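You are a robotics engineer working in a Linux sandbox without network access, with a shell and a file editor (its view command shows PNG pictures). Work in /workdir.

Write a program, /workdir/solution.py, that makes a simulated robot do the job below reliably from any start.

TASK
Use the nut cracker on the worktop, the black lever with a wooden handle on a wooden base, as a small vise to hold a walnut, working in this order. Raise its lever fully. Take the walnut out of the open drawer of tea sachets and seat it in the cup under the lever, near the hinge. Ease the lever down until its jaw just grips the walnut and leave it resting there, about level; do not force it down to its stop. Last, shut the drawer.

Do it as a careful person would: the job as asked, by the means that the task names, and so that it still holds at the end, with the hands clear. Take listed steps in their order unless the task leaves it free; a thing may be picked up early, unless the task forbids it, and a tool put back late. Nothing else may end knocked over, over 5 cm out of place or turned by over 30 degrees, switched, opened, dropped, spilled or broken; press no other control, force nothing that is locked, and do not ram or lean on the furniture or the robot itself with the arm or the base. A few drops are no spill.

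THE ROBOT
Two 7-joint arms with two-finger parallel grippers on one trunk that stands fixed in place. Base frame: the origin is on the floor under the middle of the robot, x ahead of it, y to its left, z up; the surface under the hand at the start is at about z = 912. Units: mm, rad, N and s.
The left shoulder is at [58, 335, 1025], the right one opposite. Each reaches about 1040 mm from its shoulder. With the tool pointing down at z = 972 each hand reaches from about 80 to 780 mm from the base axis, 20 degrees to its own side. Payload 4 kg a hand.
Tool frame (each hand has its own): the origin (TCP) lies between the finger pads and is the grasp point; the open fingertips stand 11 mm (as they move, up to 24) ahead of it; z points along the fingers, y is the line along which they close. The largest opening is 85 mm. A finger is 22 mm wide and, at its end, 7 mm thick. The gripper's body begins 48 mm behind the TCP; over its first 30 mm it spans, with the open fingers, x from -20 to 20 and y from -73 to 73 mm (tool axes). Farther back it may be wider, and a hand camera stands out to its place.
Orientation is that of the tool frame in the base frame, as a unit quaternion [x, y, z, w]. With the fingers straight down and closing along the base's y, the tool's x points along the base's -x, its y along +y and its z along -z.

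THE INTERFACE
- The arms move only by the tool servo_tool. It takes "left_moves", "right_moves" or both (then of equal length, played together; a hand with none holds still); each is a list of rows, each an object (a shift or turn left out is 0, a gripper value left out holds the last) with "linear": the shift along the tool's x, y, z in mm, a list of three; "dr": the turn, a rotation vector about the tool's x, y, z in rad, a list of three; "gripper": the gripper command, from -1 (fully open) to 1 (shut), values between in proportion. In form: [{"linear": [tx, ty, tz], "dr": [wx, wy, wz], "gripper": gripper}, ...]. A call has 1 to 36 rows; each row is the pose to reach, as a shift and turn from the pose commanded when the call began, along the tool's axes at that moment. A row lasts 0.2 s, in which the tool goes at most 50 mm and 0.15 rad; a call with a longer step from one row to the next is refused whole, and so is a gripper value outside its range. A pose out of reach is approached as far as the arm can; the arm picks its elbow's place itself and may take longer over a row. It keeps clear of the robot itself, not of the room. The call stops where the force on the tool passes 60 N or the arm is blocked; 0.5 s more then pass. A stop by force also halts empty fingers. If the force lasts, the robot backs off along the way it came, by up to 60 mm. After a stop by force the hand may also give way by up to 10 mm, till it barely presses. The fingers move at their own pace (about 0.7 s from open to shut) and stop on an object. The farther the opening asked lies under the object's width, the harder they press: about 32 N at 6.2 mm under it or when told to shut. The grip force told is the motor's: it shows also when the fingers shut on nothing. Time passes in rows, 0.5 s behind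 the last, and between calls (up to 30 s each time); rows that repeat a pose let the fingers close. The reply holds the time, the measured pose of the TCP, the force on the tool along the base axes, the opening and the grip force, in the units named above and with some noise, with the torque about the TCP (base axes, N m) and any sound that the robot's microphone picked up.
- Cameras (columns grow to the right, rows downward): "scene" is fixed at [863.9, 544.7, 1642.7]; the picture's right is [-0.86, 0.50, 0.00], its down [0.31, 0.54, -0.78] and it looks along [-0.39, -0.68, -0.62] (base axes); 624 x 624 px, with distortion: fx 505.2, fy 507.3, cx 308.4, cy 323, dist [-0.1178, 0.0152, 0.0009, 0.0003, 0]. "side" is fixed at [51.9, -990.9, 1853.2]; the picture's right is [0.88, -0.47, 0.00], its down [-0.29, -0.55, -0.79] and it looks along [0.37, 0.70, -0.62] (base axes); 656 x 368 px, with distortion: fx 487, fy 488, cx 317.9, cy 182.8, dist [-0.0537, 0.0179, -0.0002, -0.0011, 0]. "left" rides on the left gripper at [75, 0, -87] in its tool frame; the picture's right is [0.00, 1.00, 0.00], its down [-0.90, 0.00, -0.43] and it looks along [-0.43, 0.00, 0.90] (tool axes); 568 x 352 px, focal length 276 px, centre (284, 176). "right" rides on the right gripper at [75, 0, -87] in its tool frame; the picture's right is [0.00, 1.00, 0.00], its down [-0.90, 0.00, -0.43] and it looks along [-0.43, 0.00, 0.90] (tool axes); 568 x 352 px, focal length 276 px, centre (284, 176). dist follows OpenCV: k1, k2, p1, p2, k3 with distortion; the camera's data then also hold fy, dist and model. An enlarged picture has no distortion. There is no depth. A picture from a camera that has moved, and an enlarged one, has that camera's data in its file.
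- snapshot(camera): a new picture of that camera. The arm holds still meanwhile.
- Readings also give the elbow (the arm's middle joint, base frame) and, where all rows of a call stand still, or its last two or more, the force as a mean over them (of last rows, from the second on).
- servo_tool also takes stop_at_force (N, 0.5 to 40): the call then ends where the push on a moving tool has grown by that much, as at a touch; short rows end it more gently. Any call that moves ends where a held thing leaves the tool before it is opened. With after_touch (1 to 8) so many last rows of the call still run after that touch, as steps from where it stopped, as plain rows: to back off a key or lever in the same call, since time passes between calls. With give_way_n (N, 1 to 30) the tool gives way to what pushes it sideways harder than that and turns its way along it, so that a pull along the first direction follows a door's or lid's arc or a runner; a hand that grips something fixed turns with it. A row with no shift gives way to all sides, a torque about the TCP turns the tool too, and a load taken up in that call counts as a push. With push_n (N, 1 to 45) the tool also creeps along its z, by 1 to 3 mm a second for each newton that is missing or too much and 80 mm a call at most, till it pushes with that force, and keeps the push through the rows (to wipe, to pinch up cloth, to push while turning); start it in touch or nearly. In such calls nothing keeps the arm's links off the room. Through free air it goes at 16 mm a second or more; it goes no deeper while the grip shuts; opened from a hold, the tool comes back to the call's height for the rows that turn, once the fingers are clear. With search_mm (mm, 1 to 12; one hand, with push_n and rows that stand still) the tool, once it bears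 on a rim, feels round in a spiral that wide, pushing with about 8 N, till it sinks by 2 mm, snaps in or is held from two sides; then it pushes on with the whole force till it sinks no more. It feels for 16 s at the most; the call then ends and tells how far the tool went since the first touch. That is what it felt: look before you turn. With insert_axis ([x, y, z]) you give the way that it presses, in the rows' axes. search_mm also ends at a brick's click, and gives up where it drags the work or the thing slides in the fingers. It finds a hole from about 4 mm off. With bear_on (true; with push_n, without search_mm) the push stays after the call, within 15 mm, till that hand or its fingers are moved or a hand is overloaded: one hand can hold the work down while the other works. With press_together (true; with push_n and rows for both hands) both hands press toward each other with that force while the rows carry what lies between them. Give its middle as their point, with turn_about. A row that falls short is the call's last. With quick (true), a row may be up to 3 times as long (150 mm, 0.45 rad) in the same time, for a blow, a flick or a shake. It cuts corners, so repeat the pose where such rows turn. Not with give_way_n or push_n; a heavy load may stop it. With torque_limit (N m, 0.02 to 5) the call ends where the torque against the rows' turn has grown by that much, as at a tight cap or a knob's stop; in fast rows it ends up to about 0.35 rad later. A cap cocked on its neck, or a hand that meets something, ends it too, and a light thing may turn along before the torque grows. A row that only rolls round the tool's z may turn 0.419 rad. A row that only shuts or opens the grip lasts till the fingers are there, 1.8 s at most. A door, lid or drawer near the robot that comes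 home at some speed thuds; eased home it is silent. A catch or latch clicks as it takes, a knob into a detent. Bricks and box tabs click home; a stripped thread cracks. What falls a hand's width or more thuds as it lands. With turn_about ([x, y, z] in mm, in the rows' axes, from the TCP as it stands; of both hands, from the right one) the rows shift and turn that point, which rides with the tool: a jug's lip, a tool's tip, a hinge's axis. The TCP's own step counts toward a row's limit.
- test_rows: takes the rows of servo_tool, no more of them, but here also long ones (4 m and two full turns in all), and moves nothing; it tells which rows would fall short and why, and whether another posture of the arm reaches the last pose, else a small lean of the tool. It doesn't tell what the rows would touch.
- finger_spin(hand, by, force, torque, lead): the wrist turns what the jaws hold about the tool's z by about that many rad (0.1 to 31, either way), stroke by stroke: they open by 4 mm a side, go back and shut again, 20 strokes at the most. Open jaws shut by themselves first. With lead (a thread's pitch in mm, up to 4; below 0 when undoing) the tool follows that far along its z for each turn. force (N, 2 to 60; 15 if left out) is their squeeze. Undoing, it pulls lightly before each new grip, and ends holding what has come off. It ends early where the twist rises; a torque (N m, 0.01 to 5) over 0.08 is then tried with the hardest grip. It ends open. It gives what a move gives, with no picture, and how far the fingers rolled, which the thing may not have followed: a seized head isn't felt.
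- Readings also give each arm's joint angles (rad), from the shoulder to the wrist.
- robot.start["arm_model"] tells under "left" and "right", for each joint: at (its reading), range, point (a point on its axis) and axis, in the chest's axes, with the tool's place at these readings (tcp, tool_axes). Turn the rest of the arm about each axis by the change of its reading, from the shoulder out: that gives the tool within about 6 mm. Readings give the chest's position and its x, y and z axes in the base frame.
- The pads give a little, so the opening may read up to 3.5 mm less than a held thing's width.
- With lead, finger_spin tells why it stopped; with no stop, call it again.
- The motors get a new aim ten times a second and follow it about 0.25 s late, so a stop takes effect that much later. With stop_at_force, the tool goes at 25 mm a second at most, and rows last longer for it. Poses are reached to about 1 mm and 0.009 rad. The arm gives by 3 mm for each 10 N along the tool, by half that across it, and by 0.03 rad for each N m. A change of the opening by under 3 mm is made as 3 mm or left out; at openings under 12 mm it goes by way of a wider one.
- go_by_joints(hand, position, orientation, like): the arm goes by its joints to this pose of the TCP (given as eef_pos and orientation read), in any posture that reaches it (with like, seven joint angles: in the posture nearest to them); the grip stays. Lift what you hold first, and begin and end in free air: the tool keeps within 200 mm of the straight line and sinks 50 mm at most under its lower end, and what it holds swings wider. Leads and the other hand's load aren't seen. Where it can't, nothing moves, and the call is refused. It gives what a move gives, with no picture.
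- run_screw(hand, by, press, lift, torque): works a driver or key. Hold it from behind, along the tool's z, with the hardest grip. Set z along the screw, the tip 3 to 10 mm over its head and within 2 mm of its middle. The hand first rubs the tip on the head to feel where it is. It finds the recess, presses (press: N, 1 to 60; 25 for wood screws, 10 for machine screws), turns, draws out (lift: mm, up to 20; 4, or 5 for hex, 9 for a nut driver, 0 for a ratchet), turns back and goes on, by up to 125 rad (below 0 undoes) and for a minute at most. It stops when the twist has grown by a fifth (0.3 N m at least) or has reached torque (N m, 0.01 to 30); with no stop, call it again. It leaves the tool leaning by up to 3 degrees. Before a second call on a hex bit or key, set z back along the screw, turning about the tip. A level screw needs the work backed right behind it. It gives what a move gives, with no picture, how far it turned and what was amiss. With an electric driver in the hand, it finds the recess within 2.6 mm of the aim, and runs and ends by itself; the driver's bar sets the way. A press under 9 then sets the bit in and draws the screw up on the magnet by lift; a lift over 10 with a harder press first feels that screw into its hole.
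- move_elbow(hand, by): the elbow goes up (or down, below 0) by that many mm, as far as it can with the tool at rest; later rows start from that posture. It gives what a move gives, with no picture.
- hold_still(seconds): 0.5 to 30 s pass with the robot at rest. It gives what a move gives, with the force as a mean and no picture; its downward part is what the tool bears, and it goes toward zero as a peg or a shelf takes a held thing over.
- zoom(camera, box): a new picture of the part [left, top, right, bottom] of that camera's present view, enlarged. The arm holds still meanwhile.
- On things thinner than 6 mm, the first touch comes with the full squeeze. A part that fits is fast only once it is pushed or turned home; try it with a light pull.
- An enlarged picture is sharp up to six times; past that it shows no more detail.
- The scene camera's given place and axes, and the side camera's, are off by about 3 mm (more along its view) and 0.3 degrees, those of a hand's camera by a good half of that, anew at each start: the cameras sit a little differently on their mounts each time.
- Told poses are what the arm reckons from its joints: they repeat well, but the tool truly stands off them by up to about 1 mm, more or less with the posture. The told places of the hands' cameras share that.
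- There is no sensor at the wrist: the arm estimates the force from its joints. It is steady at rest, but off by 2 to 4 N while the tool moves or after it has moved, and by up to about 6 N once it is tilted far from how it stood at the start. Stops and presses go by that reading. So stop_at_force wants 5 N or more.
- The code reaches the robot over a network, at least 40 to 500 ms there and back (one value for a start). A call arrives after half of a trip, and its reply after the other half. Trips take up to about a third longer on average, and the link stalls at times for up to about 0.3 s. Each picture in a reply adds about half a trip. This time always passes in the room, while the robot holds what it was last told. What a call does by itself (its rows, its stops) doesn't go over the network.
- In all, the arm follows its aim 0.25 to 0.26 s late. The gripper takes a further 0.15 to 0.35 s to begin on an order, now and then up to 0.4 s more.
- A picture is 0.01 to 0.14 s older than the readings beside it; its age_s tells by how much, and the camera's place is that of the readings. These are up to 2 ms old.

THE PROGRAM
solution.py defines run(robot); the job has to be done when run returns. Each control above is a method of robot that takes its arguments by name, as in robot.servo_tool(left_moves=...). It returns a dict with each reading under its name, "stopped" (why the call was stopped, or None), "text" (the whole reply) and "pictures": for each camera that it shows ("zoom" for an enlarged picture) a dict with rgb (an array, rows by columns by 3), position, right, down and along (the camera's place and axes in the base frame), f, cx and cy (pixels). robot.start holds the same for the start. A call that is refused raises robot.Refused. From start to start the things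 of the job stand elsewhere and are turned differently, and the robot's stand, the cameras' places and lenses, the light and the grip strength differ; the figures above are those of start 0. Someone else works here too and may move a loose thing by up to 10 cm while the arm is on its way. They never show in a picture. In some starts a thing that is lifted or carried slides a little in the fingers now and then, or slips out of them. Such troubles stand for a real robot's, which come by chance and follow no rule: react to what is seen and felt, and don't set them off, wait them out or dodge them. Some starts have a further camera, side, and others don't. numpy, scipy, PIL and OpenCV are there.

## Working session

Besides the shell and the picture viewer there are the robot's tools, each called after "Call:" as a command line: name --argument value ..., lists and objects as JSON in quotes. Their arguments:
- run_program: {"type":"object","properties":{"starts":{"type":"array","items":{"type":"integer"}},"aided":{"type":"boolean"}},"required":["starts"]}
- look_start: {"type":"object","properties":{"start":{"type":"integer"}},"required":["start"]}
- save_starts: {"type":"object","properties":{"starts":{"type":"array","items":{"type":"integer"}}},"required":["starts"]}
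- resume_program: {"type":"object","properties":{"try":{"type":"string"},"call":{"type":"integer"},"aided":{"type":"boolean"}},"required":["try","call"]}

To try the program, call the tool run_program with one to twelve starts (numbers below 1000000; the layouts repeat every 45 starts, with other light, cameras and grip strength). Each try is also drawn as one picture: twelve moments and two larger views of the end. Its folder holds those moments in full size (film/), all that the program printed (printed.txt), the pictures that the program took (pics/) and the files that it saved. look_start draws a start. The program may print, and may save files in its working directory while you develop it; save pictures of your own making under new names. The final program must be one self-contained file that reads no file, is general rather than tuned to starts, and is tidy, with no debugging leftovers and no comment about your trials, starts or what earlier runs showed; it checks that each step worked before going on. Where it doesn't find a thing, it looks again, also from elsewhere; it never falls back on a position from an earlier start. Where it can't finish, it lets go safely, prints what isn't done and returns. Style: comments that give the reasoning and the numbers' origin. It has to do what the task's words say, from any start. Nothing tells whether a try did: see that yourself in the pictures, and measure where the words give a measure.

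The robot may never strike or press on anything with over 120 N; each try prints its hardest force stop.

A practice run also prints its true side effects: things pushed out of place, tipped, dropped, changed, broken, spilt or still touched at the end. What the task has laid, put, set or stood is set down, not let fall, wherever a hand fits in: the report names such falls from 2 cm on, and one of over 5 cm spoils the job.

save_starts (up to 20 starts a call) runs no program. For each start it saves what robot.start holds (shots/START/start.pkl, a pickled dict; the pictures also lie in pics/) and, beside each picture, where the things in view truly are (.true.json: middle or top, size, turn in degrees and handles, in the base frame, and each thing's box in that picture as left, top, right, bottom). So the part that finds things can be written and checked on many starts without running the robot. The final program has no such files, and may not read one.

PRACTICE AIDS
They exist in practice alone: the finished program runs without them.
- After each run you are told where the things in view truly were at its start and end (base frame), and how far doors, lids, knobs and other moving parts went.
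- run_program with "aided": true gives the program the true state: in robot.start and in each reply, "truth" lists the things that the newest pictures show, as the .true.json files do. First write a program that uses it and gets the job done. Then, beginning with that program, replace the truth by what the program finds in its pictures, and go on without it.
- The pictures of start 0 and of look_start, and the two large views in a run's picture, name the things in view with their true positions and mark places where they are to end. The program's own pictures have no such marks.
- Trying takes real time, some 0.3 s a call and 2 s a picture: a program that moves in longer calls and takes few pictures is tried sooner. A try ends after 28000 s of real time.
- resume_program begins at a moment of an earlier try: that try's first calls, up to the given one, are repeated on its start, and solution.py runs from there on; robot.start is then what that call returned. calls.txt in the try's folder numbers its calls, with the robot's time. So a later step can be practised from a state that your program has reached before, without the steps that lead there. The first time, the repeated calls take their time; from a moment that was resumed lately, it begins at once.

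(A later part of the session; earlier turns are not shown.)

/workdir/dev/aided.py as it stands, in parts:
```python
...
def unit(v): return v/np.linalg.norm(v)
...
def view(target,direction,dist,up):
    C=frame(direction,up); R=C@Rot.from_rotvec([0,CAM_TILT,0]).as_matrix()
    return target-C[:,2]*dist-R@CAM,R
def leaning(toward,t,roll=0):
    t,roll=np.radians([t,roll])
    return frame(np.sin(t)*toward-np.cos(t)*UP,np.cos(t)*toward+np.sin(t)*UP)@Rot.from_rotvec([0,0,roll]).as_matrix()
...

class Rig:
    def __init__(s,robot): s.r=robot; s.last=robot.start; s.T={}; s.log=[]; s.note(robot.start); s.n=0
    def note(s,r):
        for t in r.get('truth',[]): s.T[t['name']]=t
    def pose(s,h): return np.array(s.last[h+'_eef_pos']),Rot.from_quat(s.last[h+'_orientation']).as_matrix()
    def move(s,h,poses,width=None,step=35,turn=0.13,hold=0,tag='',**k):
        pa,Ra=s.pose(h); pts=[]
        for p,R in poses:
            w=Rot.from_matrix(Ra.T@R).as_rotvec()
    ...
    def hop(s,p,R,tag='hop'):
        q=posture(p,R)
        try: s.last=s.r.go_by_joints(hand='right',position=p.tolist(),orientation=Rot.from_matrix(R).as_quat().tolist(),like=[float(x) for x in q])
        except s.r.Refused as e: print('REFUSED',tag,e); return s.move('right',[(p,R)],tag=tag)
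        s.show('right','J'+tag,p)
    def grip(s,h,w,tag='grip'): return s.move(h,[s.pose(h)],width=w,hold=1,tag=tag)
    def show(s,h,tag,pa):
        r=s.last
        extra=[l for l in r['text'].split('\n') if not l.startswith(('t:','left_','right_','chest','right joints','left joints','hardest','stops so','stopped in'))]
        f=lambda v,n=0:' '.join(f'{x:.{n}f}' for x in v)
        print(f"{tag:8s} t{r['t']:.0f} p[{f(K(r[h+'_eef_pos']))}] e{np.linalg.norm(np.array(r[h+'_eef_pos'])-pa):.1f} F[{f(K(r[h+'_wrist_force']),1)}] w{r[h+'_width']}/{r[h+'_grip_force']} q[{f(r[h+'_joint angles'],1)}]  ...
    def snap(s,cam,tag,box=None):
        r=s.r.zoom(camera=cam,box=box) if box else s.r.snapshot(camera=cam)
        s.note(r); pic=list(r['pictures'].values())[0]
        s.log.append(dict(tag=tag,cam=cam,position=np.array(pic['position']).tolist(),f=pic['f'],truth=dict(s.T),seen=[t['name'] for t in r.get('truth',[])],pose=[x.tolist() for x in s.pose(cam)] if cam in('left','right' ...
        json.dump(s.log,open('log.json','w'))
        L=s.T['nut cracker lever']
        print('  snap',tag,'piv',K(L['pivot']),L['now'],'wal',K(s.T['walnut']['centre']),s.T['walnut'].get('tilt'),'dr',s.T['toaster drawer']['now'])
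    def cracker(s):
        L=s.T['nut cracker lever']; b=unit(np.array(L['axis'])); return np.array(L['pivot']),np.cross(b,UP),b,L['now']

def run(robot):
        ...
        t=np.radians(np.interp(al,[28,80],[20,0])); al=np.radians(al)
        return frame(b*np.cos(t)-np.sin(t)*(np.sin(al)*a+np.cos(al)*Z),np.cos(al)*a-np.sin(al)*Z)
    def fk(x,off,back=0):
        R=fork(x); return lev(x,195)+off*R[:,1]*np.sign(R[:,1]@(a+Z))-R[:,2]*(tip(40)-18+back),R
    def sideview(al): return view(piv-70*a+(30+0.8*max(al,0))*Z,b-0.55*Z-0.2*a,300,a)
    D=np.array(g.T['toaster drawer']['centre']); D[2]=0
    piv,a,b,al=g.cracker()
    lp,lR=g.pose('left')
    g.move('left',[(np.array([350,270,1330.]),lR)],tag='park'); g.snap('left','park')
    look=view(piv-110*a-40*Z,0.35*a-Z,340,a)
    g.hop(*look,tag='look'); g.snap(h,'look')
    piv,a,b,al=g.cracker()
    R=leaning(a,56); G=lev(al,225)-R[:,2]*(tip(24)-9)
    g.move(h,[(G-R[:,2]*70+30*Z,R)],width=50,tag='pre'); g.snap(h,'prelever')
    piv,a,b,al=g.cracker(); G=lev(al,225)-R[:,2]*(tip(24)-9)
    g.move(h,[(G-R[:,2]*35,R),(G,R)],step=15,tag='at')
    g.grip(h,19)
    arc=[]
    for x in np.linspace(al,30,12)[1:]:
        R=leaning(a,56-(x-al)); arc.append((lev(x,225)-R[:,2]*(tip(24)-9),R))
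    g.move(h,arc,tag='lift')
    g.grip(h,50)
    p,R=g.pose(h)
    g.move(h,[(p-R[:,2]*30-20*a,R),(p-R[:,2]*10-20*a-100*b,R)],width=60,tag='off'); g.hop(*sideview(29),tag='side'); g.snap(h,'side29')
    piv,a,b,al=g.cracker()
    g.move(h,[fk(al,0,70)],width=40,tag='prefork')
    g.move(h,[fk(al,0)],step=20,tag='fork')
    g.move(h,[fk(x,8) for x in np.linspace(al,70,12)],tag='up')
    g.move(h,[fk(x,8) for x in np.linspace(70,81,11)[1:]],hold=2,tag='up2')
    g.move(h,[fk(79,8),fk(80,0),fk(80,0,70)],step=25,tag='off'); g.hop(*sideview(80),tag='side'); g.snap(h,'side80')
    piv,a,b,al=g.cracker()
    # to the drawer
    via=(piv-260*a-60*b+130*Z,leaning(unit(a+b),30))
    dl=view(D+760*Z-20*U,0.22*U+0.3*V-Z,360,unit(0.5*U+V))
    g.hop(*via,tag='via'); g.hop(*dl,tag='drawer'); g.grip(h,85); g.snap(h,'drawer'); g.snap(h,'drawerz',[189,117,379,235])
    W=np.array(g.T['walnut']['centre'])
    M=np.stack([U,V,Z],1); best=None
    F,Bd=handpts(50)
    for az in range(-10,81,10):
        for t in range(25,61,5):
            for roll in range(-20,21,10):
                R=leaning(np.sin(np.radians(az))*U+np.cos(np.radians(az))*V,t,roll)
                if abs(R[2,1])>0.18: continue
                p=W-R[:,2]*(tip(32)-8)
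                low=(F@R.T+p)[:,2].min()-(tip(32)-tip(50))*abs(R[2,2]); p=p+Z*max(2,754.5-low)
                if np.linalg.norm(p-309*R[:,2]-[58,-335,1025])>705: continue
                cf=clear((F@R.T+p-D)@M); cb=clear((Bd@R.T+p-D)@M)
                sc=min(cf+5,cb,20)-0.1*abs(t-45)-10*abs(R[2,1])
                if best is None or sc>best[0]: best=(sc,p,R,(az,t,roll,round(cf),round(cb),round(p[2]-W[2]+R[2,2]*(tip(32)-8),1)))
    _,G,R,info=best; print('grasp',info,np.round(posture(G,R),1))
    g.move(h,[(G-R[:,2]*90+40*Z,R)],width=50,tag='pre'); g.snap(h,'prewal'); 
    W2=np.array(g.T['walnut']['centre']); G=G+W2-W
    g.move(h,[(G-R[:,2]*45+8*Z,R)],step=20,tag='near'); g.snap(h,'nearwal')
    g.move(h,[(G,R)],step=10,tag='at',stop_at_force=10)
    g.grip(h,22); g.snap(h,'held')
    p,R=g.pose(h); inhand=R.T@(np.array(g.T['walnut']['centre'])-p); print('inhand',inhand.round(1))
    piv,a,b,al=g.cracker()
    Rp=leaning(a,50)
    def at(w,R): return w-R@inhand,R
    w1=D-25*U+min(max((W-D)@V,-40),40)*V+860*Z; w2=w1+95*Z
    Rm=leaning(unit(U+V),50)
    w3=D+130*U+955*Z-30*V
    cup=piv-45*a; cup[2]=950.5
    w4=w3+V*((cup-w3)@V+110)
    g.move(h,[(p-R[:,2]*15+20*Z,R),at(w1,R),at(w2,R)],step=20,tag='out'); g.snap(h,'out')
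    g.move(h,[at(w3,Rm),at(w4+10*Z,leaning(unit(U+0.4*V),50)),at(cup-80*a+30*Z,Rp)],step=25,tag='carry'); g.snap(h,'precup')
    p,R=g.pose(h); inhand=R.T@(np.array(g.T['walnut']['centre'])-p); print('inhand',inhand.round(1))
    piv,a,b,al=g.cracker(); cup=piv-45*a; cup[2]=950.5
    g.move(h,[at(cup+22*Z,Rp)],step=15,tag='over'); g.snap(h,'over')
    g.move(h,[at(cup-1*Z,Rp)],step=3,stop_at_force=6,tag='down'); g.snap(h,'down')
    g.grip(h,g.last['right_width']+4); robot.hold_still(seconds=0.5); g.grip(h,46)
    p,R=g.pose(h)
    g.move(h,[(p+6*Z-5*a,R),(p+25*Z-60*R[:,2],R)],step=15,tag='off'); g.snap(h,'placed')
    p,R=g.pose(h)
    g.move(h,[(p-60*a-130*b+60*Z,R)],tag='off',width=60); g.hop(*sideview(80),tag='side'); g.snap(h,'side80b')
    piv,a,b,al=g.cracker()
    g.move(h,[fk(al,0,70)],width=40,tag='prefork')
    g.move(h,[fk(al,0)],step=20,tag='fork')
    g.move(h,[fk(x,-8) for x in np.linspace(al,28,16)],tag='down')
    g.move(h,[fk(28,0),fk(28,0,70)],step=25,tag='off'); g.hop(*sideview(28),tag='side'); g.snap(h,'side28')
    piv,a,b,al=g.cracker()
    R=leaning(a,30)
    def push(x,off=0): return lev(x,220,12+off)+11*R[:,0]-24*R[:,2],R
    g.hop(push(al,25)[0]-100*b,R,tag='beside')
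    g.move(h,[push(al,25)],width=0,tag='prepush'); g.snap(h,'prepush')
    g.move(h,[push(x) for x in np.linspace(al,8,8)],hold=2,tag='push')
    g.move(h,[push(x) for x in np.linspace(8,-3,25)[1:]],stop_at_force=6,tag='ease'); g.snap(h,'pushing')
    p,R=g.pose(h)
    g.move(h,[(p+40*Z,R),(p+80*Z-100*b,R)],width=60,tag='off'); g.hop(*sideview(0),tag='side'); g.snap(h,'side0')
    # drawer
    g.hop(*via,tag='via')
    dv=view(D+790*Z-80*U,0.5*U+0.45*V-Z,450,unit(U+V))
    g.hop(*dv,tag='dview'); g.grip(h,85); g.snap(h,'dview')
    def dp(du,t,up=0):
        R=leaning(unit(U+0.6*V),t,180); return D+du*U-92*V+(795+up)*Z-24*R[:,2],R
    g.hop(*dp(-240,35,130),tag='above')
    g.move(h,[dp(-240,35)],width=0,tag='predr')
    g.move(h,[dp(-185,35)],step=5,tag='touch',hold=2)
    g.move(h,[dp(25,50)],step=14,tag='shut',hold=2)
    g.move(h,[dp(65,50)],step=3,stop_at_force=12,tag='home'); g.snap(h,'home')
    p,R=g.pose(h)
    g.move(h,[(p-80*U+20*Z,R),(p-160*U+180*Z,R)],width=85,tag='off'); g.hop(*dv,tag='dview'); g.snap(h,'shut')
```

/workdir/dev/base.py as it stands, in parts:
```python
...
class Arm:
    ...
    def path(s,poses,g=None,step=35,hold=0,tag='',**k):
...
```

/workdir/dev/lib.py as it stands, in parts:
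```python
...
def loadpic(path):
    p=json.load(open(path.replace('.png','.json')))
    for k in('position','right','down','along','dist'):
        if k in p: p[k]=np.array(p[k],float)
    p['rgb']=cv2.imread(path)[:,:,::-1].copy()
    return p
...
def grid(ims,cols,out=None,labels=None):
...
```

Call:
run_program --starts '[17]' --aided true

```text
start 17: the program ran to its end; ended at 182 s after 76 calls; force stops 0; side effects: none; picture: runs/007_start17/film.png
truly, at the start (base frame, mm): nut cracker lever middle [666.0, -383.0, 961.0], turned to -6.0 degrees (shut -6.0, open 80.0); walnut middle [687.0, 170.0, 766.0], turned -79.0 degrees; nut cracker cup top [730.0, -447.0, 935.0], turned -135.0 degrees; toaster drawer middle [705.0, 138.0, 771.0], slid to 250.0 (shut 0.0, open 340.0)
truly, at the end (base frame, mm): nut cracker lever middle [659.0, -394.0, 973.0], turned to -0.7 degrees (shut -6.0, open 80.0); walnut middle [736.0, -457.0, 951.0], turned -115.0 degrees; nut cracker cup top [728.0, -454.0, 935.0], turned -131.0 degrees; toaster drawer middle [882.0, -38.0, 771.0], slid to -0.0 (shut 0.0, open 340.0)
truly, parts that move: nut cracker lever turns from -6 (shut) to 80 (open) degrees: -6 at the start, -6 to 80 on the way, -0.7 at the end; toaster drawer slides from 0 (shut) to 340 (open) mm: 250 at the start, -0 to 250 on the way, -0 at the end; toaster cancel button slides from 0 (shut) to 2 (open) mm: -0 at the start, -0 to -0 on the way, -0 at the end; browning dial turns from 0 (shut) to 180 (open) degrees: 90 at the start, 90 to 90 on the way, 90 at the end; toaster lever slides from 0 (shut) to 62 (open) mm: -0 at the start, -0 to -0 on the way, -0 at the end; dishwasher heavy button slides from 0 (shut) to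 2 (open) mm: -0 at the start, -0 to -0 on the way, -0 at the end; dishwasher normal button slides from 0 (shut) to 2 (open) mm: -0 at the start, -0 to -0 on the way, -0 at the end; dishwasher quick button slides from 0 (shut) to 2 (open) mm: -0 at the start, -0 to -0 on the way, -0 at the end
27.1 wal [843.6, 197.3, 951.0] 44 dr 250.0
Jbeside  t116 p[707 82 1135] e0.6 F[2.1 0.3 0.0] w40.4/0.1 q[0.0 0.2 0.0 1.5 0.4 1.1 -0.8] el[328 -146 1440]  
prepush  t117 p[698 183 1134] e1.4 F[1.1 2.1 0.2] w0.0/22.6 q[0.2 0.3 0.0 1.3 0.4 1.2 -1.0] el[360 -83 1423]  
  snap prepush piv [879.6, 196.6, 975.0] 27.1 wal [843.6, 197.3, 951.0] 44 dr 250.0
push     t120 p[662 180 1044] e0.7 F[1.5 -0.6 -0.6] w0.0/22.7 q[0.2 0.3 0.0 1.6 0.5 0.9 -1.1] el[351 -82 1424]  
ease     t126 p[658 179 1008] e6.1 F[2.8 -0.8 2.3] w0.0/22.2 q[0.2 0.4 0.0 1.7 0.6 0.8 -1.3] el[357 -71 1420] stopped in row 24 (right hand): the force on the tool changed by as much as was asked; the commanded pose now lies on the row's line, as far along as the tool got 
  snap pushing piv [879.6, 196.6, 975.0] -1.3 wal [843.6, 197.3, 951.0] 44 dr 250.0
off      t128 p[666 79 1087] e0.9 F[-1.1 1.0 -0.5] w60.0/0.1 q[0.1 0.1 0.0 1.7 0.4 0.9 -1.0] el[310 -160 1443]  
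Jside    t134 p[826 24 1097] e0.7 F[-0.9 0.2 0.0] w60.0/0.0 q[-0.9 0.5 -0.0 1.5 -1.2 1.3 0.5] el[487 -221 1387]  
  snap side0 piv [879.6, 196.6, 975.0] -0.7 wal [843.6, 197.3, 951.0] 44 dr 250.0
Jvia     t138 p[625 116 1105] e0.6 F[-0.6 1.7 -0.7] w60.0/0.0 q[-0.2 0.0 -0.1 1.8 -0.1 0.8 0.3] el[284 -192 1446]  
Jdview   t145 p[163 451 1055] e0.6 F[-0.2 0.8 -0.9] w60.0/0.0 q[1.4 0.7 0.0 1.3 1.1 1.2 -1.8] el[129 33 1350]  
grip     t146 p[163 451 1055] e0.1 F[-0.2 0.8 -0.7] w84.8/0.1 q[1.4 0.7 0.0 1.3 1.1 1.2 -1.8] el[129 33 1350]  
  snap dview piv [879.6, 196.6, 975.0] -0.7 wal [843.6, 197.3, 951.0] 44 dr 250.0
Jabove   t157 p[149 497 945] e0.4 F[1.2 1.9 1.0] w84.8/0.2 q[1.2 1.0 -0.0 0.8 0.6 1.4 1.5] el[136 130 1259]  
predr    t159 p[150 496 815] e1.1 F[2.2 1.2 0.2] w0.0/22.4 q[1.2 1.1 -0.0 0.9 0.7 1.1 1.4] el[121 155 1209]  
touch    t162 p[202 497 814] e2.5 F[-1.3 0.8 -1.8] w0.0/22.6 q[1.1 1.1 0.0 1.0 0.7 1.0 1.4] el[152 155 1229]  
shut     t166 p[412 495 811] e1.7 F[-1.3 1.3 -1.4] w0.0/22.3 q[1.1 1.0 0.3 1.4 1.0 0.6 1.1] el[177 158 1239]  
home     t169 p[441 494 811] e8.8 F[-8.8 -3.9 -0.1] w0.0/22.2 q[1.0 1.0 0.3 1.4 1.0 0.6 1.1] el[192 161 1239]  ['heard: thud']
  snap home piv [879.6, 196.6, 975.0] -0.7 wal [843.6, 197.3, 951.0] 44 dr -0.0
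off      t172 p[288 496 989] e7.4 F[2.1 0.8 0.6] w85.2/0.1 q[1.2 0.8 0.2 1.2 0.8 1.1 1.4] el[156 94 1311]  
Jdview   t182 p[163 451 1055] e0.5 F[1.2 -0.1 -0.7] w85.2/0.1 q[1.4 0.7 0.0 1.3 1.1 1.2 -1.8] el[129 33 1349]  
  snap shut piv [879.6, 196.6, 975.0] -0.7 wal [843.6, 197.3, 951.0] 44 dr -0.0
```

```bash
cd /workdir; cut -c1-150 runs/007_start17/printed.txt | head -58 | sed 's/el\[.*\]  *$//'
```

```text
park     t3 p[48 456 1277] e55.9 F[0.2 -0.9 -1.3] w85.2/0.1 q[-2.1 -0.1 -1.9 1.0 -0.1 2.1 -3.1] el[-135 245 1441]  ['left hand out of reach, approache
  snap park piv [876.1, 200.1, 975.0] -6.0 wal [365.6, 606.0, 766.0] 0 dr 250.0
Jlook    t16 p[662 200 1142] e0.5 F[3.6 0.6 -0.4] w85.2/0.1 q[0.4 0.3 0.0 1.5 0.8 1.1 -1.4] 
  snap look piv [876.1, 200.1, 975.0] -6.0 wal [365.6, 606.0, 766.0] 0 dr 250.0
pre      t18 p[582 200 1029] e0.5 F[4.2 -0.1 -1.0] w49.9/0.0 q[0.7 0.4 0.0 1.9 1.2 1.1 -2.2] 
  snap prelever piv [876.1, 200.1, 975.0] -6.0 wal [365.6, 606.0, 766.0] 0 dr 250.0
at       t20 p[640 199 958] e1.4 F[2.9 -0.2 0.0] w49.9/0.0 q[0.6 0.5 0.1 2.0 1.3 0.9 -2.3] 
grip     t22 p[640 199 959] e0.2 F[3.2 -0.4 0.3] w24.0/18.0 q[0.6 0.5 0.1 2.0 1.3 0.9 -2.3] 
lift     t25 p[675 200 1102] e1.7 F[-1.2 -1.8 -0.1] w24.0/18.1 q[0.1 0.4 -0.1 1.2 0.4 1.3 -1.0] 
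grip     t27 p[676 200 1102] e1.0 F[1.6 -0.1 -0.1] w50.4/0.0 q[0.1 0.4 -0.1 1.2 0.4 1.3 -1.0] 
off      t28 p[652 100 1111] e1.0 F[0.8 1.2 1.3] w60.4/0.0 q[-0.0 0.2 -0.1 1.5 0.3 1.2 -0.9] 
Jside    t34 p[809 32 1120] e0.3 F[-0.9 2.1 0.6] w60.4/0.1 q[-0.9 0.4 -0.0 1.6 -1.2 1.2 0.5] 
  snap side29 piv [877.5, 195.9, 975.0] 25.6 wal [365.6, 606.0, 766.0] 0 dr 250.0
prefork  t36 p[718 114 1083] e0.8 F[-1.7 1.0 -2.9] w40.4/0.0 q[-0.8 0.7 -0.1 1.5 -1.2 1.5 0.2] 
fork     t37 p[703 178 1060] e0.5 F[-2.5 0.8 -1.3] w40.4/0.1 q[-0.7 0.7 -0.1 1.6 -1.2 1.4 0.2] 
up       t40 p[818 187 1161] e0.6 F[-3.5 1.2 -1.4] w40.8/0.6 q[-0.7 0.8 -0.2 1.2 -1.4 1.5 -0.8] 
up2      t43 p[855 190 1170] e1.0 F[-3.5 1.5 -1.1] w40.8/0.4 q[-0.7 0.9 -0.2 1.1 -1.5 1.5 -1.0] 
off      t45 p[850 118 1168] e1.1 F[0.2 -0.2 0.2] w40.4/0.1 q[-0.9 0.8 -0.1 1.2 -1.4 1.6 -0.9] 
Jside    t49 p[824 23 1161] e0.3 F[-1.2 1.3 0.1] w40.4/0.0 q[-0.9 0.5 -0.0 1.4 -1.1 1.3 0.4] 
  snap side80 piv [879.6, 196.6, 975.0] 80.0 wal [365.6, 606.0, 766.0] 0 dr 250.0
Jvia     t53 p[625 117 1105] e0.5 F[-0.8 0.4 -0.5] w40.4/0.2 q[-0.3 0.0 -0.1 1.8 -0.1 0.8 0.3] 
Jdrawer  t58 p[317 500 983] e0.4 F[0.3 -1.3 -0.7] w40.4/0.0 q[0.9 0.6 0.0 1.5 1.0 0.5 -1.3] 
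grip     t60 p[318 500 983] e0.3 F[0.1 -1.3 -0.8] w85.2/0.1 q[0.9 0.6 0.0 1.5 1.0 0.5 -1.3] 
  snap drawer piv [879.6, 196.6, 975.0] 80.0 wal [365.6, 606.0, 766.0] 0 dr 250.0
  snap drawerz piv [879.6, 196.6, 975.0] 80.0 wal [365.6, 606.0, 766.0] 0 dr 250.0
grasp (50, 40, 0, 68, 20, np.float64(2.0)) [ 0.9  1.2  0.   0.9  0.8  0.8 -1.5]
pre      t62 p[313 563 888] e0.9 F[1.2 0.5 0.7] w50.4/0.1 q[1.0 1.0 0.0 1.0 0.7 0.9 -1.4] 
  snap prewal piv [879.6, 196.6, 975.0] 80.0 wal [365.6, 606.0, 766.0] 0 dr 250.0
near     t64 p[337 581 823] e1.3 F[-0.1 2.2 1.4] w50.4/0.1 q[0.9 1.1 0.1 1.0 0.8 0.8 -1.5] 
  snap nearwal piv [879.6, 196.6, 975.0] 80.0 wal [365.6, 606.0, 766.0] 0 dr 250.0
at       t67 p[358 599 778] e1.3 F[1.6 1.8 0.6] w50.4/0.0 q[0.9 1.2 0.1 0.9 0.8 0.8 -1.5] 
grip     t68 p[358 599 778] e0.1 F[1.7 2.1 0.9] w34.4/30.7 q[0.9 1.2 0.1 0.9 0.8 0.8 -1.5] 
  snap held piv [879.6, 196.6, 975.0] 80.0 wal [365.6, 606.0, 766.0] 0 dr 250.0
inhand [-0.2 -0.4 15.7]
out      t72 p[368 599 968] e0.9 F[1.1 -0.1 -2.0] w34.4/30.6 q[0.9 1.0 -0.0 0.7 0.7 1.1 -1.2] 
  snap out piv [879.6, 196.6, 975.0] 80.0 wal [376.2, 605.3, 955.0] 0 dr 250.0
carry    t78 p[743 186 990] e0.9 F[3.3 1.1 1.0] w34.4/30.6 q[0.6 0.5 0.5 1.8 1.0 0.4 -1.8] 
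  snap precup piv [879.6, 196.6, 975.0] 80.0 wal [755.2, 186.7, 980.0] 10 dr 250.0
inhand [-0.   0.1 15.4]
over     t80 p[823 193 983] e0.5 F[4.5 -0.2 -1.1] w34.4/30.5 q[0.4 0.6 0.5 1.7 0.9 0.4 -1.6] 
  snap over piv [879.6, 196.6, 975.0] 80.0 wal [835.1, 194.5, 973.0] 10 dr 250.0
down     t83 p[823 192 966] e6.6 F[3.5 1.3 0.3] w32.9/27.2 q[0.4 0.6 0.5 1.7 1.0 0.4 -1.6] el[378 42 1360] stopped in row 8 (right hand): the force on
  snap down piv [879.6, 196.6, 975.0] 80.0 wal [830.9, 193.0, 956.0] 10 dr 250.0
grip     t84 p[822 193 966] e0.7 F[4.9 2.9 1.5] w37.2/0.5 q[0.4 0.6 0.5 1.7 1.0 0.4 -1.6] 
grip     t86 p[822 192 965] e1.6 F[4.2 1.8 -2.4] w46.4/0.1 q[0.4 0.6 0.5 1.7 1.0 0.4 -1.6] 
off      t88 p[776 189 1030] e1.5 F[2.8 1.6 -0.9] w46.4/0.0 q[0.4 0.5 0.4 1.7 0.9 0.5 -1.5] 
  snap placed piv [879.6, 196.6, 975.0] 80.0 wal [843.6, 197.3, 951.0] 44 dr 250.0
off      t91 p[728 54 1089] e1.3 F[3.7 2.1 -0.7] w60.4/0.1 q[0.5 0.1 0.5 2.0 1.0 0.6 -1.4] 
Jside    t98 p[826 25 1161] e0.6 F[-3.2 0.9 -1.5] w60.4/0.1 q[-0.9 0.5 -0.0 1.4 -1.1 1.3 0.4] 
  snap side80b piv [879.6, 196.6, 975.0] 80.0 wal [843.6, 197.3, 951.0] 44 dr 250.0
prefork  t102 p[851 120 1167] e0.3 F[-2.3 0.6 -1.3] w40.4/0.0 q[-0.8 0.9 -0.1 1.2 -1.5 1.6 -1.0] 
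fork     t103 p[846 189 1168] e0.6 F[-1.6 0.6 0.4] w40.4/0.1 q[-0.7 0.9 -0.2 1.2 -1.5 1.5 -1.0] 
down     t107 p[705 176 1061] e1.2 F[-2.7 0.6 -0.5] w40.4/0.0 q[-0.7 0.7 -0.1 1.6 -1.2 1.4 0.2] 
off      t109 p[726 114 1089] e1.1 F[-2.6 0.8 -0.5] w40.4/0.0 q[-0.8 0.7 -0.1 1.5 -1.2 1.5 0.1] 
Jside    t110 p[826 23 1120] e1.0 F[-1.6 0.4 -0.4] w40.4/0.1 q[-0.9 0.5 0.0 1.5 -1.2 1.3 0.5] 
  snap side28 piv [879.6, 196.6, 975.0] 27.1 wal [843.6, 197.3, 951.0] 44 dr 250.0
Jbeside  t116 p[707 82 1135] e0.6 F[2.1 0.3 0.0] w40.4/0.1 q[0.0 0.2 0.0 1.5 0.4 1.1 -0.8] 
prepush  t117 p[698 183 1134] e1.4 F[1.1 2.1 0.2] w0.0/22.6 q[0.2 0.3 0.0 1.3 0.4 1.2 -1.0] 
```

```bash
cd /workdir/dev; cat >> lib.py <<'E'
def runpics(d):
    L=json.load(open(glob.glob(d+'/**/log.json',recursive=True)[0]))
    fs=[f for f in sorted(glob.glob(d+'/pics/*.png')) if not os.path.basename(f).startswith('000')]
    assert len(fs)==len(L),(len(fs),len(L))
    out={}
    for f,l in zip(fs,L):
        p=loadpic(f); p.update(l); p['position']=np.array(p['position']); p['file']=f
        t=l['tag']
        while t in out: t+="'"
        out[t]=p
    return out
E
python3 -c "
from lib import *
P=runpics('../runs/007_start17')
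ks=['look','prelever','side29','side80','drawer','prewal','nearwal','held','precup','over','placed','side80b','side0','dview','shut']
grid([P[k]['rgb'] for k in ks],3,'o.png',ks)"
```

```text
(no output)
```

View /workdir/dev/o.png

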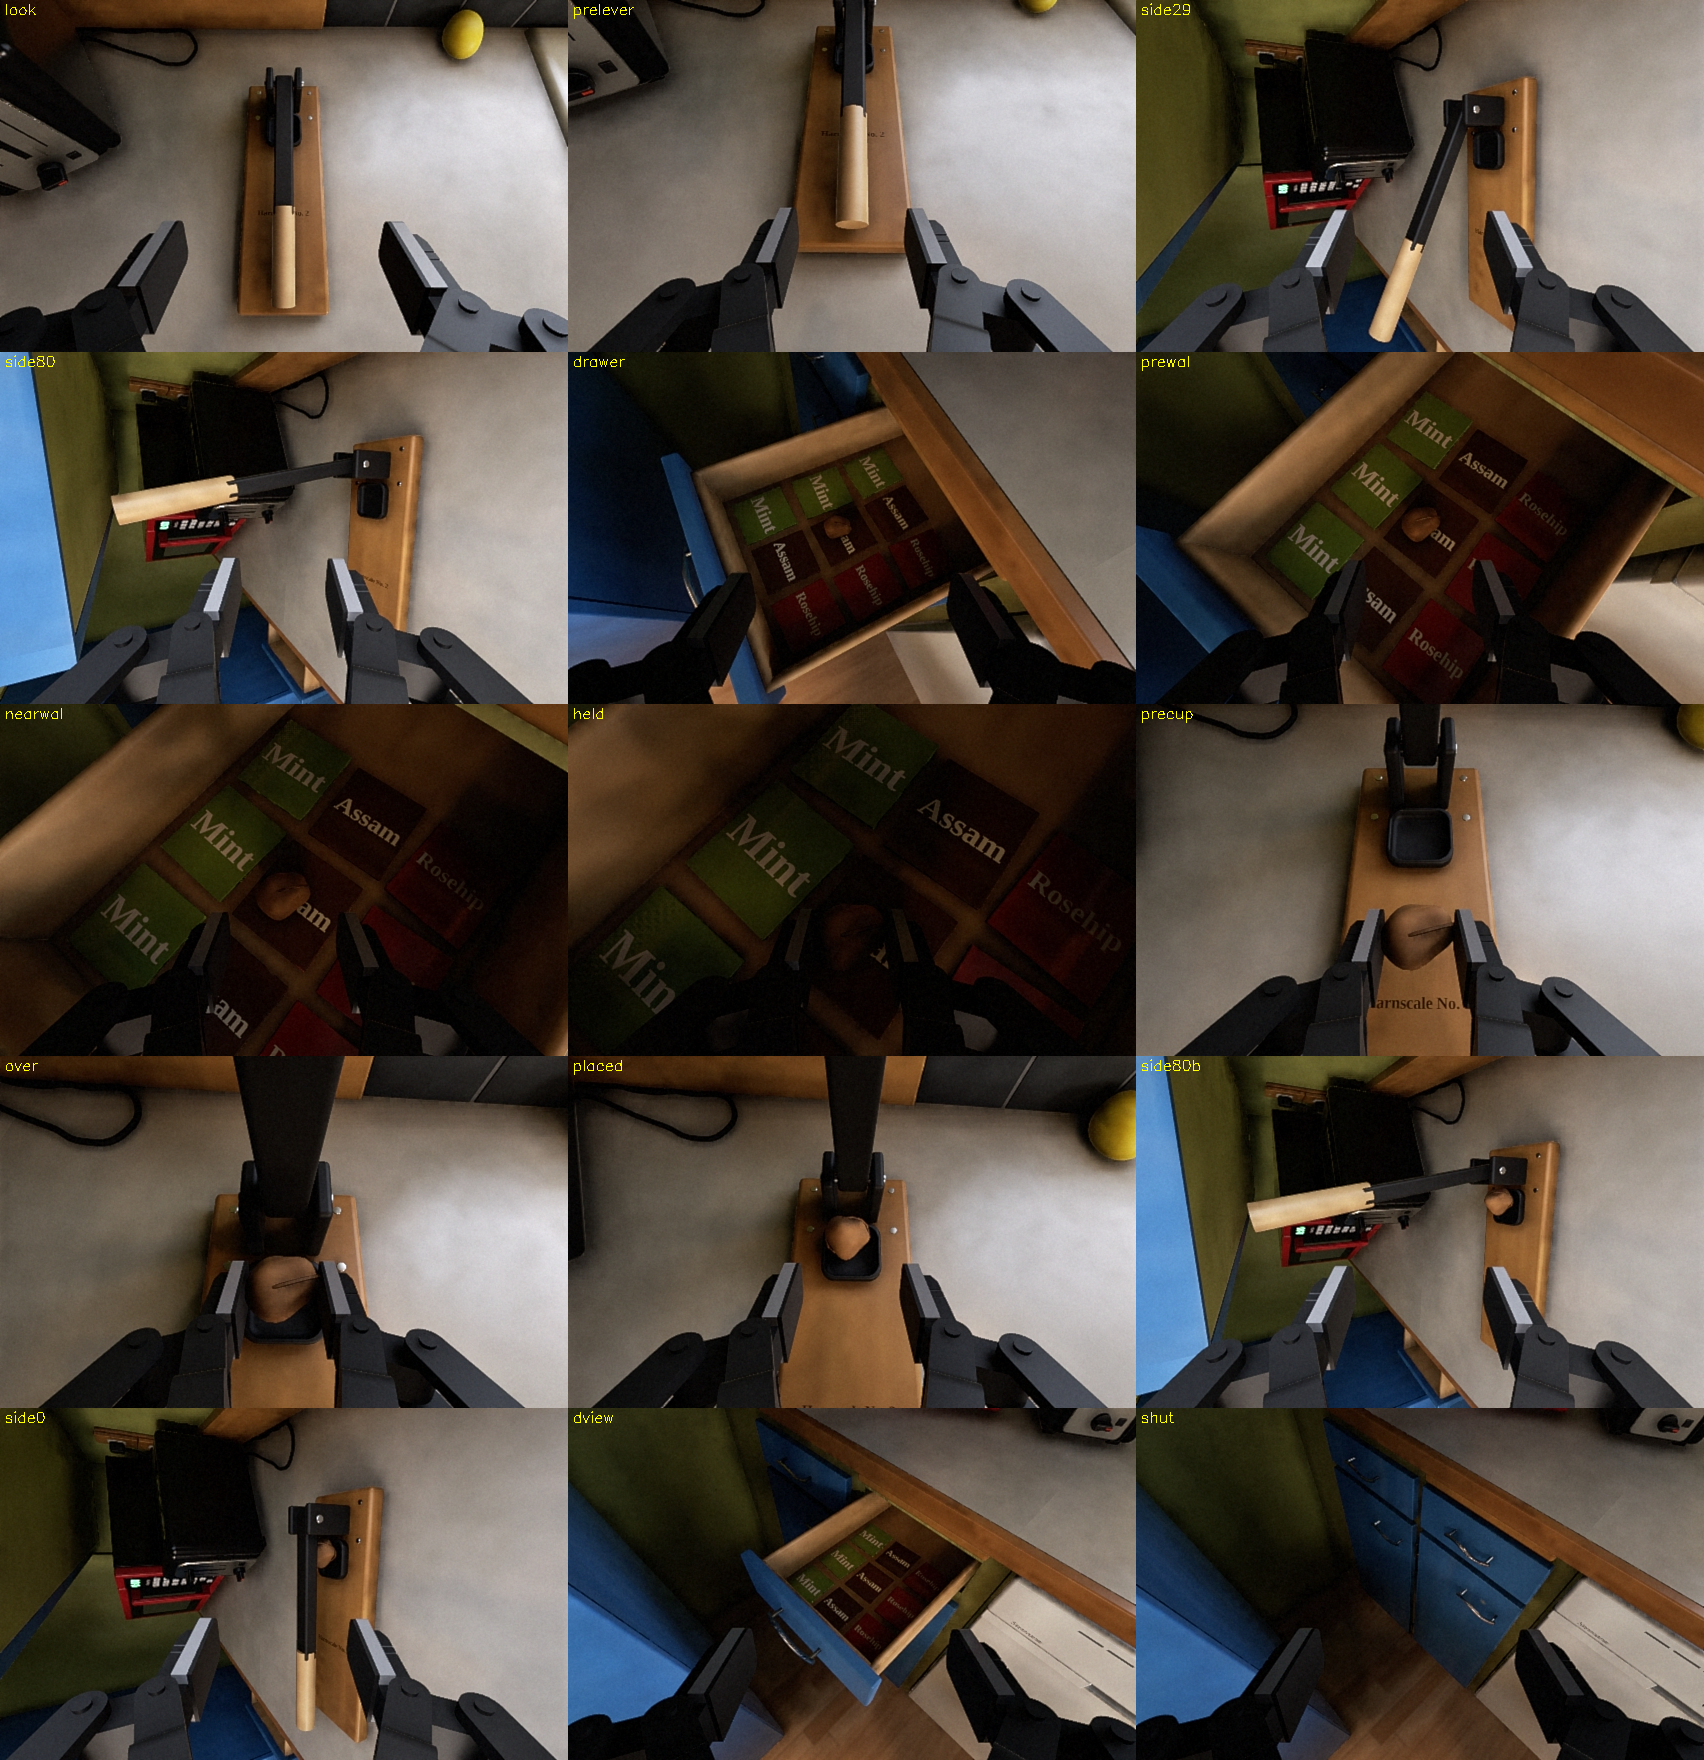

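```bash
cd /workdir; python3 - <<'E'
s=open('dev/aided.py').read()
s=s.replace("class Rig:","""import builtins
LOG=open('out.txt','w') if __name__!='aided' else None
def print(*a): builtins.print(*a,file=LOG); LOG.flush()
class Rig:""")
s=s.replace("""    g.move('left',[(np.array([350,270,1330.]),lR)],tag='park'); g.snap('left','park')""",
"""    g.last=robot.go_by_joints(hand='left',position=[365,255,1335],orientation=Rot.from_matrix(leaning(unit(np.array([1,-0.1,0])),12,180)).as_quat().tolist(),like=[0.25,0,0,0.9,0,2.0,2.9]); g.show('left','park',np.array([365,255,1335]))""")
s=s.replace("g.move(h,[(p-R[:,2]*30-20*a,R),(p-R[:,2]*10-20*a-100*b,R)],width=60,tag='off')","g.move(h,[(p-R[:,2]*45-10*a,R),(p-R[:,2]*45-10*a-100*b,R)],tag='off')")
s=s.replace("g.hop(*sideview(29),tag='side');","g.hop(*sideview(29),tag='side'); g.grip(h,85);").replace("g.hop(*sideview(80),tag='side');","g.hop(*sideview(80),tag='side'); g.grip(h,85);").replace("g.hop(*sideview(28),tag='side');","g.hop(*sideview(28),tag='side'); g.grip(h,85);").replace("g.hop(*sideview(0),tag='side');","g.hop(*sideview(0),tag='side'); g.grip(h,85);")
s=s.replace("dl=view(D+760*Z-20*U,0.22*U+0.3*V-Z,360,unit(0.5*U+V))","dl=view(D+751*Z-35*U+10*V,0.05*U+0.03*V-Z,350,unit(0.25*U+V))")
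s=s.replace("g.snap(h,'drawerz',[189,117,379,235])","g.snap(h,'drawerz',[124,77,444,275])")
s=s.replace("for t in range(25,61,5):","for t in range(45,61,5):").replace("max(2,754.5-low)","max(3,754.5-low)")
s=s.replace("    Rp=leaning(a,50)\n","    Rp=Rot.from_rotvec(Z*np.arctan2(np.cross(R[:,1],-b)@Z,R[:,1]@-b)).as_matrix()@R\n    def yawed(k): return Rot.from_rotvec(k*Rot.from_matrix(Rp@R.T).as_rotvec()).as_matrix()@R\n")
s=s.replace("Rm=leaning(unit(U+V),50)","Rm=yawed(0.2)").replace("leaning(unit(U+0.4*V),50)","yawed(0.7)")
s=s.replace("piv,a,b,al=g.cracker(); cup=piv-45*a; cup[2]=950.5","piv,a,b,al=g.cracker(); cup=piv-45*a; cup[2]=950.5")
s=s.replace("g.move(h,[at(cup-1*Z,Rp)],step=3,stop_at_force=6,tag='down')","g.move(h,[at(cup+9*Z,Rp)],step=5,tag='d0');g.move(h,[at(cup-1*Z,Rp)],step=1,stop_at_force=5,tag='down')")
s=s.replace("""    dv=view(D+790*Z-80*U,0.5*U+0.45*V-Z,450,unit(U+V))
    g.hop(*dv,tag='dview'); g.grip(h,85); g.snap(h,'dview')""","""    dv=view(D+790*Z-50*U,0.45*U+0.3*V-Z,340,unit(0.7*U+V))
    g.hop(*dv,tag='dview'); g.grip(h,85); g.snap(h,'dview')""")
s=s.replace("g.move(h,[dp(65,50)],step=3,stop_at_force=12,tag='home')","g.move(h,[dp(48,50)],step=3,stop_at_force=12,tag='home0');g.move(h,[dp(68,50)],step=1,stop_at_force=12,tag='home')")
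open('dev/aided.py','w').write(s)
E
cp dev/aided.py solution.py
```

```text
(no output)
```

Call:
run_program --starts '[86,55,73,69,65,50]' --aided true

```text
start 86: the program ran to its end; ended at 208 s after 82 calls; force stops 0; side effects: none; picture: runs/008_start86/film.png
truly, at the start (base frame, mm): nut cracker lever middle [496.0, -335.0, 961.0], turned to -6.0 degrees (shut -6.0, open 80.0); walnut middle [784.0, 171.0, 766.0], turned -22.0 degrees; nut cracker cup top [560.0, -399.0, 935.0], turned -135.0 degrees; toaster drawer middle [705.0, 138.0, 771.0], slid to 250.0 (shut 0.0, open 340.0); nut cracker middle [510.0, -349.0, 950.0], turned -135.0 degrees
truly, at the end (base frame, mm): nut cracker lever middle [497.0, -335.0, 974.0], turned to -0.4 degrees (shut -6.0, open 80.0); walnut middle [559.0, -400.0, 951.0], turned -74.0 degrees; nut cracker cup top [562.0, -399.0, 935.0], turned -135.0 degrees; toaster drawer middle [882.0, -38.0, 771.0], slid to -0.0 (shut 0.0, open 340.0); tea sachet middle [762.0, -20.0, 749.0], turned -132.0 degrees; tea sachet middle [813.0, 31.0, 749.0], turned -135.0 degrees; tea sachet middle [862.0, 83.0, 749.0], turned -134.0 degrees; tea sachet middle [818.0, -78.0, 749.0], turned -131.0 degrees
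truly, parts that move: nut cracker lever turns from -6 (shut) to 80 (open) degrees: -6 at the start, -6 to 80 on the way, -0.4 at the end; toaster drawer slides from 0 (shut) to 340 (open) mm: 250 at the start, -0 to 250 on the way, -0 at the end; dishwasher quick button slides from 0 (shut) to 2 (open) mm: -0 at the start, -0 to -0 on the way, -0 at the end; dishwasher normal button slides from 0 (shut) to 2 (open) mm: -0 at the start, -0 to -0 on the way, -0 at the end; dishwasher cancel button slides from 0 (shut) to 2 (open) mm: -0 at the start, -0 to -0 on the way, -0 at the end; dishwasher heavy button slides from 0 (shut) to 2 (open) mm: -0 at the start, -0 to -0 on the way, -0 at the end; dishwasher start button slides from 0 (shut) to 2 (open) mm: -0 at the start, -0 to -0 on the way, -0 at the end; toaster cancel button slides from 0 (shut) to 2 (open) mm: -0 at the start, -0 to -0 on the way, -0 at the end

start 55: the program ran to its end; ended at 226 s after 82 calls; force stops 0; side effects: none; picture: runs/008_start55/film.png
truly, at the start (base frame, mm): nut cracker lever middle [528.0, -246.0, 961.0], turned to -6.0 degrees (shut -6.0, open 80.0); walnut middle [720.0, 219.0, 766.0], turned 143.0 degrees; nut cracker cup top [593.0, -310.0, 935.0], turned -135.0 degrees; toaster drawer middle [705.0, 138.0, 771.0], slid to 250.0 (shut 0.0, open 340.0); nut cracker middle [543.0, -260.0, 950.0], turned -135.0 degrees
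truly, at the end (base frame, mm): nut cracker lever middle [530.0, -246.0, 974.0], turned to -0.3 degrees (shut -6.0, open 80.0); walnut middle [597.0, -308.0, 951.0], turned 71.0 degrees; nut cracker cup top [595.0, -311.0, 935.0], turned -135.0 degrees; toaster drawer middle [882.0, -38.0, 771.0], slid to -0.0 (shut 0.0, open 340.0); tea sachet middle [766.0, -23.0, 749.0], turned -132.0 degrees; tea sachet middle [814.0, 31.0, 749.0], turned -135.0 degrees; tea sachet middle [863.0, 82.0, 749.0], turned -134.0 degrees; dishwasher heavy button middle [459.0, -183.0, 806.0], slid to -0.0 (shut 0.0, open 2.0); tea sachet middle [817.0, -76.0, 749.0], turned -131.0 degrees
truly, parts that move: nut cracker lever turns from -6 (shut) to 80 (open) degrees: -6 at the start, -6 to 80 on the way, -0.3 at the end; toaster drawer slides from 0 (shut) to 340 (open) mm: 250 at the start, -0 to 250 on the way, -0 at the end; dishwasher heavy button slides from 0 (shut) to 2 (open) mm: -0 at the start, -0 to -0 on the way, -0 at the end; dishwasher normal button slides from 0 (shut) to 2 (open) mm: -0 at the start, -0 to -0 on the way, -0 at the end; dishwasher quick button slides from 0 (shut) to 2 (open) mm: -0 at the start, -0 to -0 on the way, -0 at the end; dishwasher cancel button slides from 0 (shut) to 2 (open) mm: -0 at the start, -0 to -0 on the way, -0 at the end; dishwasher start button slides from 0 (shut) to 2 (open) mm: -0 at the start, -0 to -0 on the way, -0 at the end; browning dial turns from 0 (shut) to 180 (open) degrees: 90 at the start, 90 to 90 on the way, 90 at the end

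start 73: the program ran to its end; ended at 193 s after 82 calls; force stops 0; side effects: none; picture: runs/008_start73/film.png
truly, at the start (base frame, mm): nut cracker lever middle [657.0, -173.0, 961.0], turned to -6.0 degrees (shut -6.0, open 80.0); walnut middle [705.0, 158.0, 766.0], turned 148.0 degrees; nut cracker cup top [721.0, -238.0, 935.0], turned -135.0 degrees; toaster drawer middle [705.0, 138.0, 771.0], slid to 250.0 (shut 0.0, open 340.0)
truly, at the end (base frame, mm): nut cracker lever middle [657.0, -173.0, 974.0], turned to -0.4 degrees (shut -6.0, open 80.0); walnut middle [720.0, -238.0, 951.0], turned 115.0 degrees; nut cracker cup top [722.0, -238.0, 935.0], turned -135.0 degrees; toaster drawer middle [882.0, -38.0, 771.0], slid to -0.0 (shut 0.0, open 340.0); tea sachet middle [763.0, -20.0, 749.0], turned -132.0 degrees; tea sachet middle [816.0, 29.0, 749.0], turned -135.0 degrees; nut cracker middle [672.0, -188.0, 950.0], turned -135.0 degrees; tea sachet middle [865.0, 81.0, 749.0], turned -134.0 degrees
truly, parts that move: nut cracker lever turns from -6 (shut) to 80 (open) degrees: -6 at the start, -6 to 80 on the way, -0.4 at the end; toaster drawer slides from 0 (shut) to 340 (open) mm: 250 at the start, -0 to 250 on the way, -0 at the end; browning dial turns from 0 (shut) to 180 (open) degrees: 90 at the start, 90 to 90 on the way, 90 at the end; toaster cancel button slides from 0 (shut) to 2 (open) mm: -0 at the start, -0 to -0 on the way, -0 at the end; dishwasher heavy button slides from 0 (shut) to 2 (open) mm: -0 at the start, -0 to -0 on the way, -0 at the end; microwave pizza key slides from 0 (shut) to 2 (open) mm: -0 at the start, -0 to -0 on the way, -0 at the end; microwave reheat key slides from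 0 (shut) to 2 (open) mm: -0 at the start, -0 to -0 on the way, -0 at the end; microwave three key slides from 0 (shut) to 2 (open) mm: -0 at the start, -0 to -0 on the way, -0 at the end

start 69: the program ran to its end; ended at 201 s after 82 calls; force stops 0; side effects: none; picture: runs/008_start69/film.png
truly, at the start (base frame, mm): nut cracker lever middle [623.0, -410.0, 961.0], turned to -6.0 degrees (shut -6.0, open 80.0); walnut middle [665.0, 97.0, 766.0], turned 116.0 degrees; nut cracker cup top [687.0, -474.0, 935.0], turned -135.0 degrees; toaster drawer middle [705.0, 68.0, 771.0], slid to 250.0 (shut 0.0, open 340.0); tea sachet middle [576.0, 96.0, 749.0], turned -132.0 degrees; tea sachet middle [627.0, 147.0, 749.0], turned -135.0 degrees; tea sachet middle [676.0, 199.0, 749.0], turned -134.0 degrees; tea sachet middle [632.0, 38.0, 749.0], turned -131.0 degrees
truly, at the end (base frame, mm): nut cracker lever middle [624.0, -411.0, 974.0], turned to -0.4 degrees (shut -6.0, open 80.0); walnut middle [689.0, -474.0, 951.0], turned 74.0 degrees; nut cracker cup top [689.0, -475.0, 935.0], turned -135.0 degrees; toaster drawer middle [882.0, -109.0, 771.0], slid to -0.0 (shut 0.0, open 340.0); tea sachet middle [758.0, -86.0, 749.0], turned -132.0 degrees; tea sachet middle [810.0, -36.0, 749.0], turned -135.0 degrees; tea sachet middle [859.0, 16.0, 749.0], turned -134.0 degrees; dishwasher heavy button middle [459.0, -254.0, 806.0], slid to -0.0 (shut 0.0, open 2.0); tea sachet middle [815.0, -145.0, 749.0], turned -131.0 degrees
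truly, parts that move: nut cracker lever turns from -6 (shut) to 80 (open) degrees: -6 at the start, -6 to 80 on the way, -0.4 at the end; toaster drawer slides from 0 (shut) to 340 (open) mm: 250 at the start, -0 to 250 on the way, -0 at the end; browning dial turns from 0 (shut) to 180 (open) degrees: 90 at the start, 90 to 90 on the way, 90 at the end; dishwasher heavy button slides from 0 (shut) to 2 (open) mm: -0 at the start, -0 to -0 on the way, -0 at the end; dishwasher cancel button slides from 0 (shut) to 2 (open) mm: -0 at the start, -0 to -0 on the way, -0 at the end; toaster lever slides from 0 (shut) to 62 (open) mm: -0 at the start, -0 to -0 on the way, -0 at the end; dishwasher start button slides from 0 (shut) to 2 (open) mm: -0 at the start, -0 to -0 on the way, -0 at the end; toaster cancel button slides from 0 (shut) to 2 (open) mm: -0 at the start, -0 to -0 on the way, -0 at the end

start 65: the program ran to its end; ended at 217 s after 82 calls; force stops 0; side effects: none; picture: runs/008_start65/film.png
truly, at the start (base frame, mm): nut cracker lever middle [536.0, -253.0, 961.0], turned to -6.0 degrees (shut -6.0, open 80.0); walnut middle [785.0, 170.0, 766.0], turned 178.0 degrees; nut cracker cup top [600.0, -317.0, 935.0], turned -135.0 degrees; toaster drawer middle [705.0, 138.0, 771.0], slid to 250.0 (shut 0.0, open 340.0); nut cracker middle [550.0, -267.0, 950.0], turned -135.0 degrees
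truly, at the end (base frame, mm): nut cracker lever middle [536.0, -253.0, 974.0], turned to -0.5 degrees (shut -6.0, open 80.0); walnut middle [605.0, -312.0, 951.0], turned 134.0 degrees; nut cracker cup top [600.0, -318.0, 935.0], turned -135.0 degrees; toaster drawer middle [882.0, -38.0, 771.0], slid to -0.0 (shut 0.0, open 340.0); tea sachet middle [755.0, -13.0, 749.0], turned -132.0 degrees; tea sachet middle [807.0, 38.0, 749.0], turned -135.0 degrees; tea sachet middle [856.0, 90.0, 749.0], turned -134.0 degrees; dishwasher heavy button middle [459.0, -183.0, 806.0], slid to -0.0 (shut 0.0, open 2.0); tea sachet middle [812.0, -71.0, 749.0], turned -131.0 degrees; dishwasher normal button middle [431.0, -211.0, 806.0], slid to -0.0 (shut 0.0, open 2.0)
truly, parts that move: nut cracker lever turns from -6 (shut) to 80 (open) degrees: -6 at the start, -6 to 80 on the way, -0.5 at the end; toaster drawer slides from 0 (shut) to 340 (open) mm: 250 at the start, -0 to 250 on the way, -0 at the end; dishwasher heavy button slides from 0 (shut) to 2 (open) mm: -0 at the start, -0 to -0 on the way, -0 at the end; dishwasher normal button slides from 0 (shut) to 2 (open) mm: -0 at the start, -0 to -0 on the way, -0 at the end; dishwasher quick button slides from 0 (shut) to 2 (open) mm: -0 at the start, -0 to -0 on the way, -0 at the end; dishwasher cancel button slides from 0 (shut) to 2 (open) mm: -0 at the start, -0 to -0 on the way, -0 at the end; dishwasher start button slides from 0 (shut) to 2 (open) mm: -0 at the start, -0 to -0 on the way, -0 at the end; browning dial turns from 0 (shut) to 180 (open) degrees: 90 at the start, 90 to 90 on the way, 90 at the end

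start 50: the program ran to its end; ended at 202 s after 82 calls; force stops 0; side effects: none; picture: runs/008_start50/film.png
truly, at the start (base frame, mm): nut cracker lever middle [609.0, -326.0, 961.0], turned to -6.0 degrees (shut -6.0, open 80.0); walnut middle [761.0, 206.0, 766.0], turned -111.0 degrees; nut cracker cup top [673.0, -390.0, 935.0], turned -135.0 degrees; toaster drawer middle [705.0, 138.0, 771.0], slid to 250.0 (shut 0.0, open 340.0)
truly, at the end (base frame, mm): nut cracker lever middle [610.0, -325.0, 974.0], turned to -0.4 degrees (shut -6.0, open 80.0); walnut middle [672.0, -390.0, 951.0], turned 156.0 degrees; nut cracker cup top [674.0, -390.0, 935.0], turned -135.0 degrees; toaster drawer middle [882.0, -38.0, 771.0], slid to -0.0 (shut 0.0, open 340.0); tea sachet middle [767.0, -25.0, 749.0], turned -132.0 degrees; tea sachet middle [818.0, 26.0, 749.0], turned -135.0 degrees; tea sachet middle [867.0, 78.0, 749.0], turned -134.0 degrees; dishwasher heavy button middle [459.0, -183.0, 806.0], slid to -0.0 (shut 0.0, open 2.0)
truly, parts that move: nut cracker lever turns from -6 (shut) to 80 (open) degrees: -6 at the start, -6 to 80 on the way, -0.4 at the end; toaster drawer slides from 0 (shut) to 340 (open) mm: 250 at the start, -0 to 250 on the way, -0 at the end; dishwasher heavy button slides from 0 (shut) to 2 (open) mm: -0 at the start, -0 to -0 on the way, -0 at the end; dishwasher normal button slides from 0 (shut) to 2 (open) mm: -0 at the start, -0 to -0 on the way, -0 at the end; dishwasher quick button slides from 0 (shut) to 2 (open) mm: -0 at the start, -0 to -0 on the way, -0 at the end; toaster cancel button slides from 0 (shut) to 2 (open) mm: -0 at the start, -0 to -0 on the way, -0 at the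 end; browning dial turns from 0 (shut) to 180 (open) degrees: 90 at the start, 90 to 90 on the way, 90 at the end; dishwasher cancel button slides from 0 (shut) to 2 (open) mm: -0 at the start, -0 to -0 on the way, -0 at the end
```

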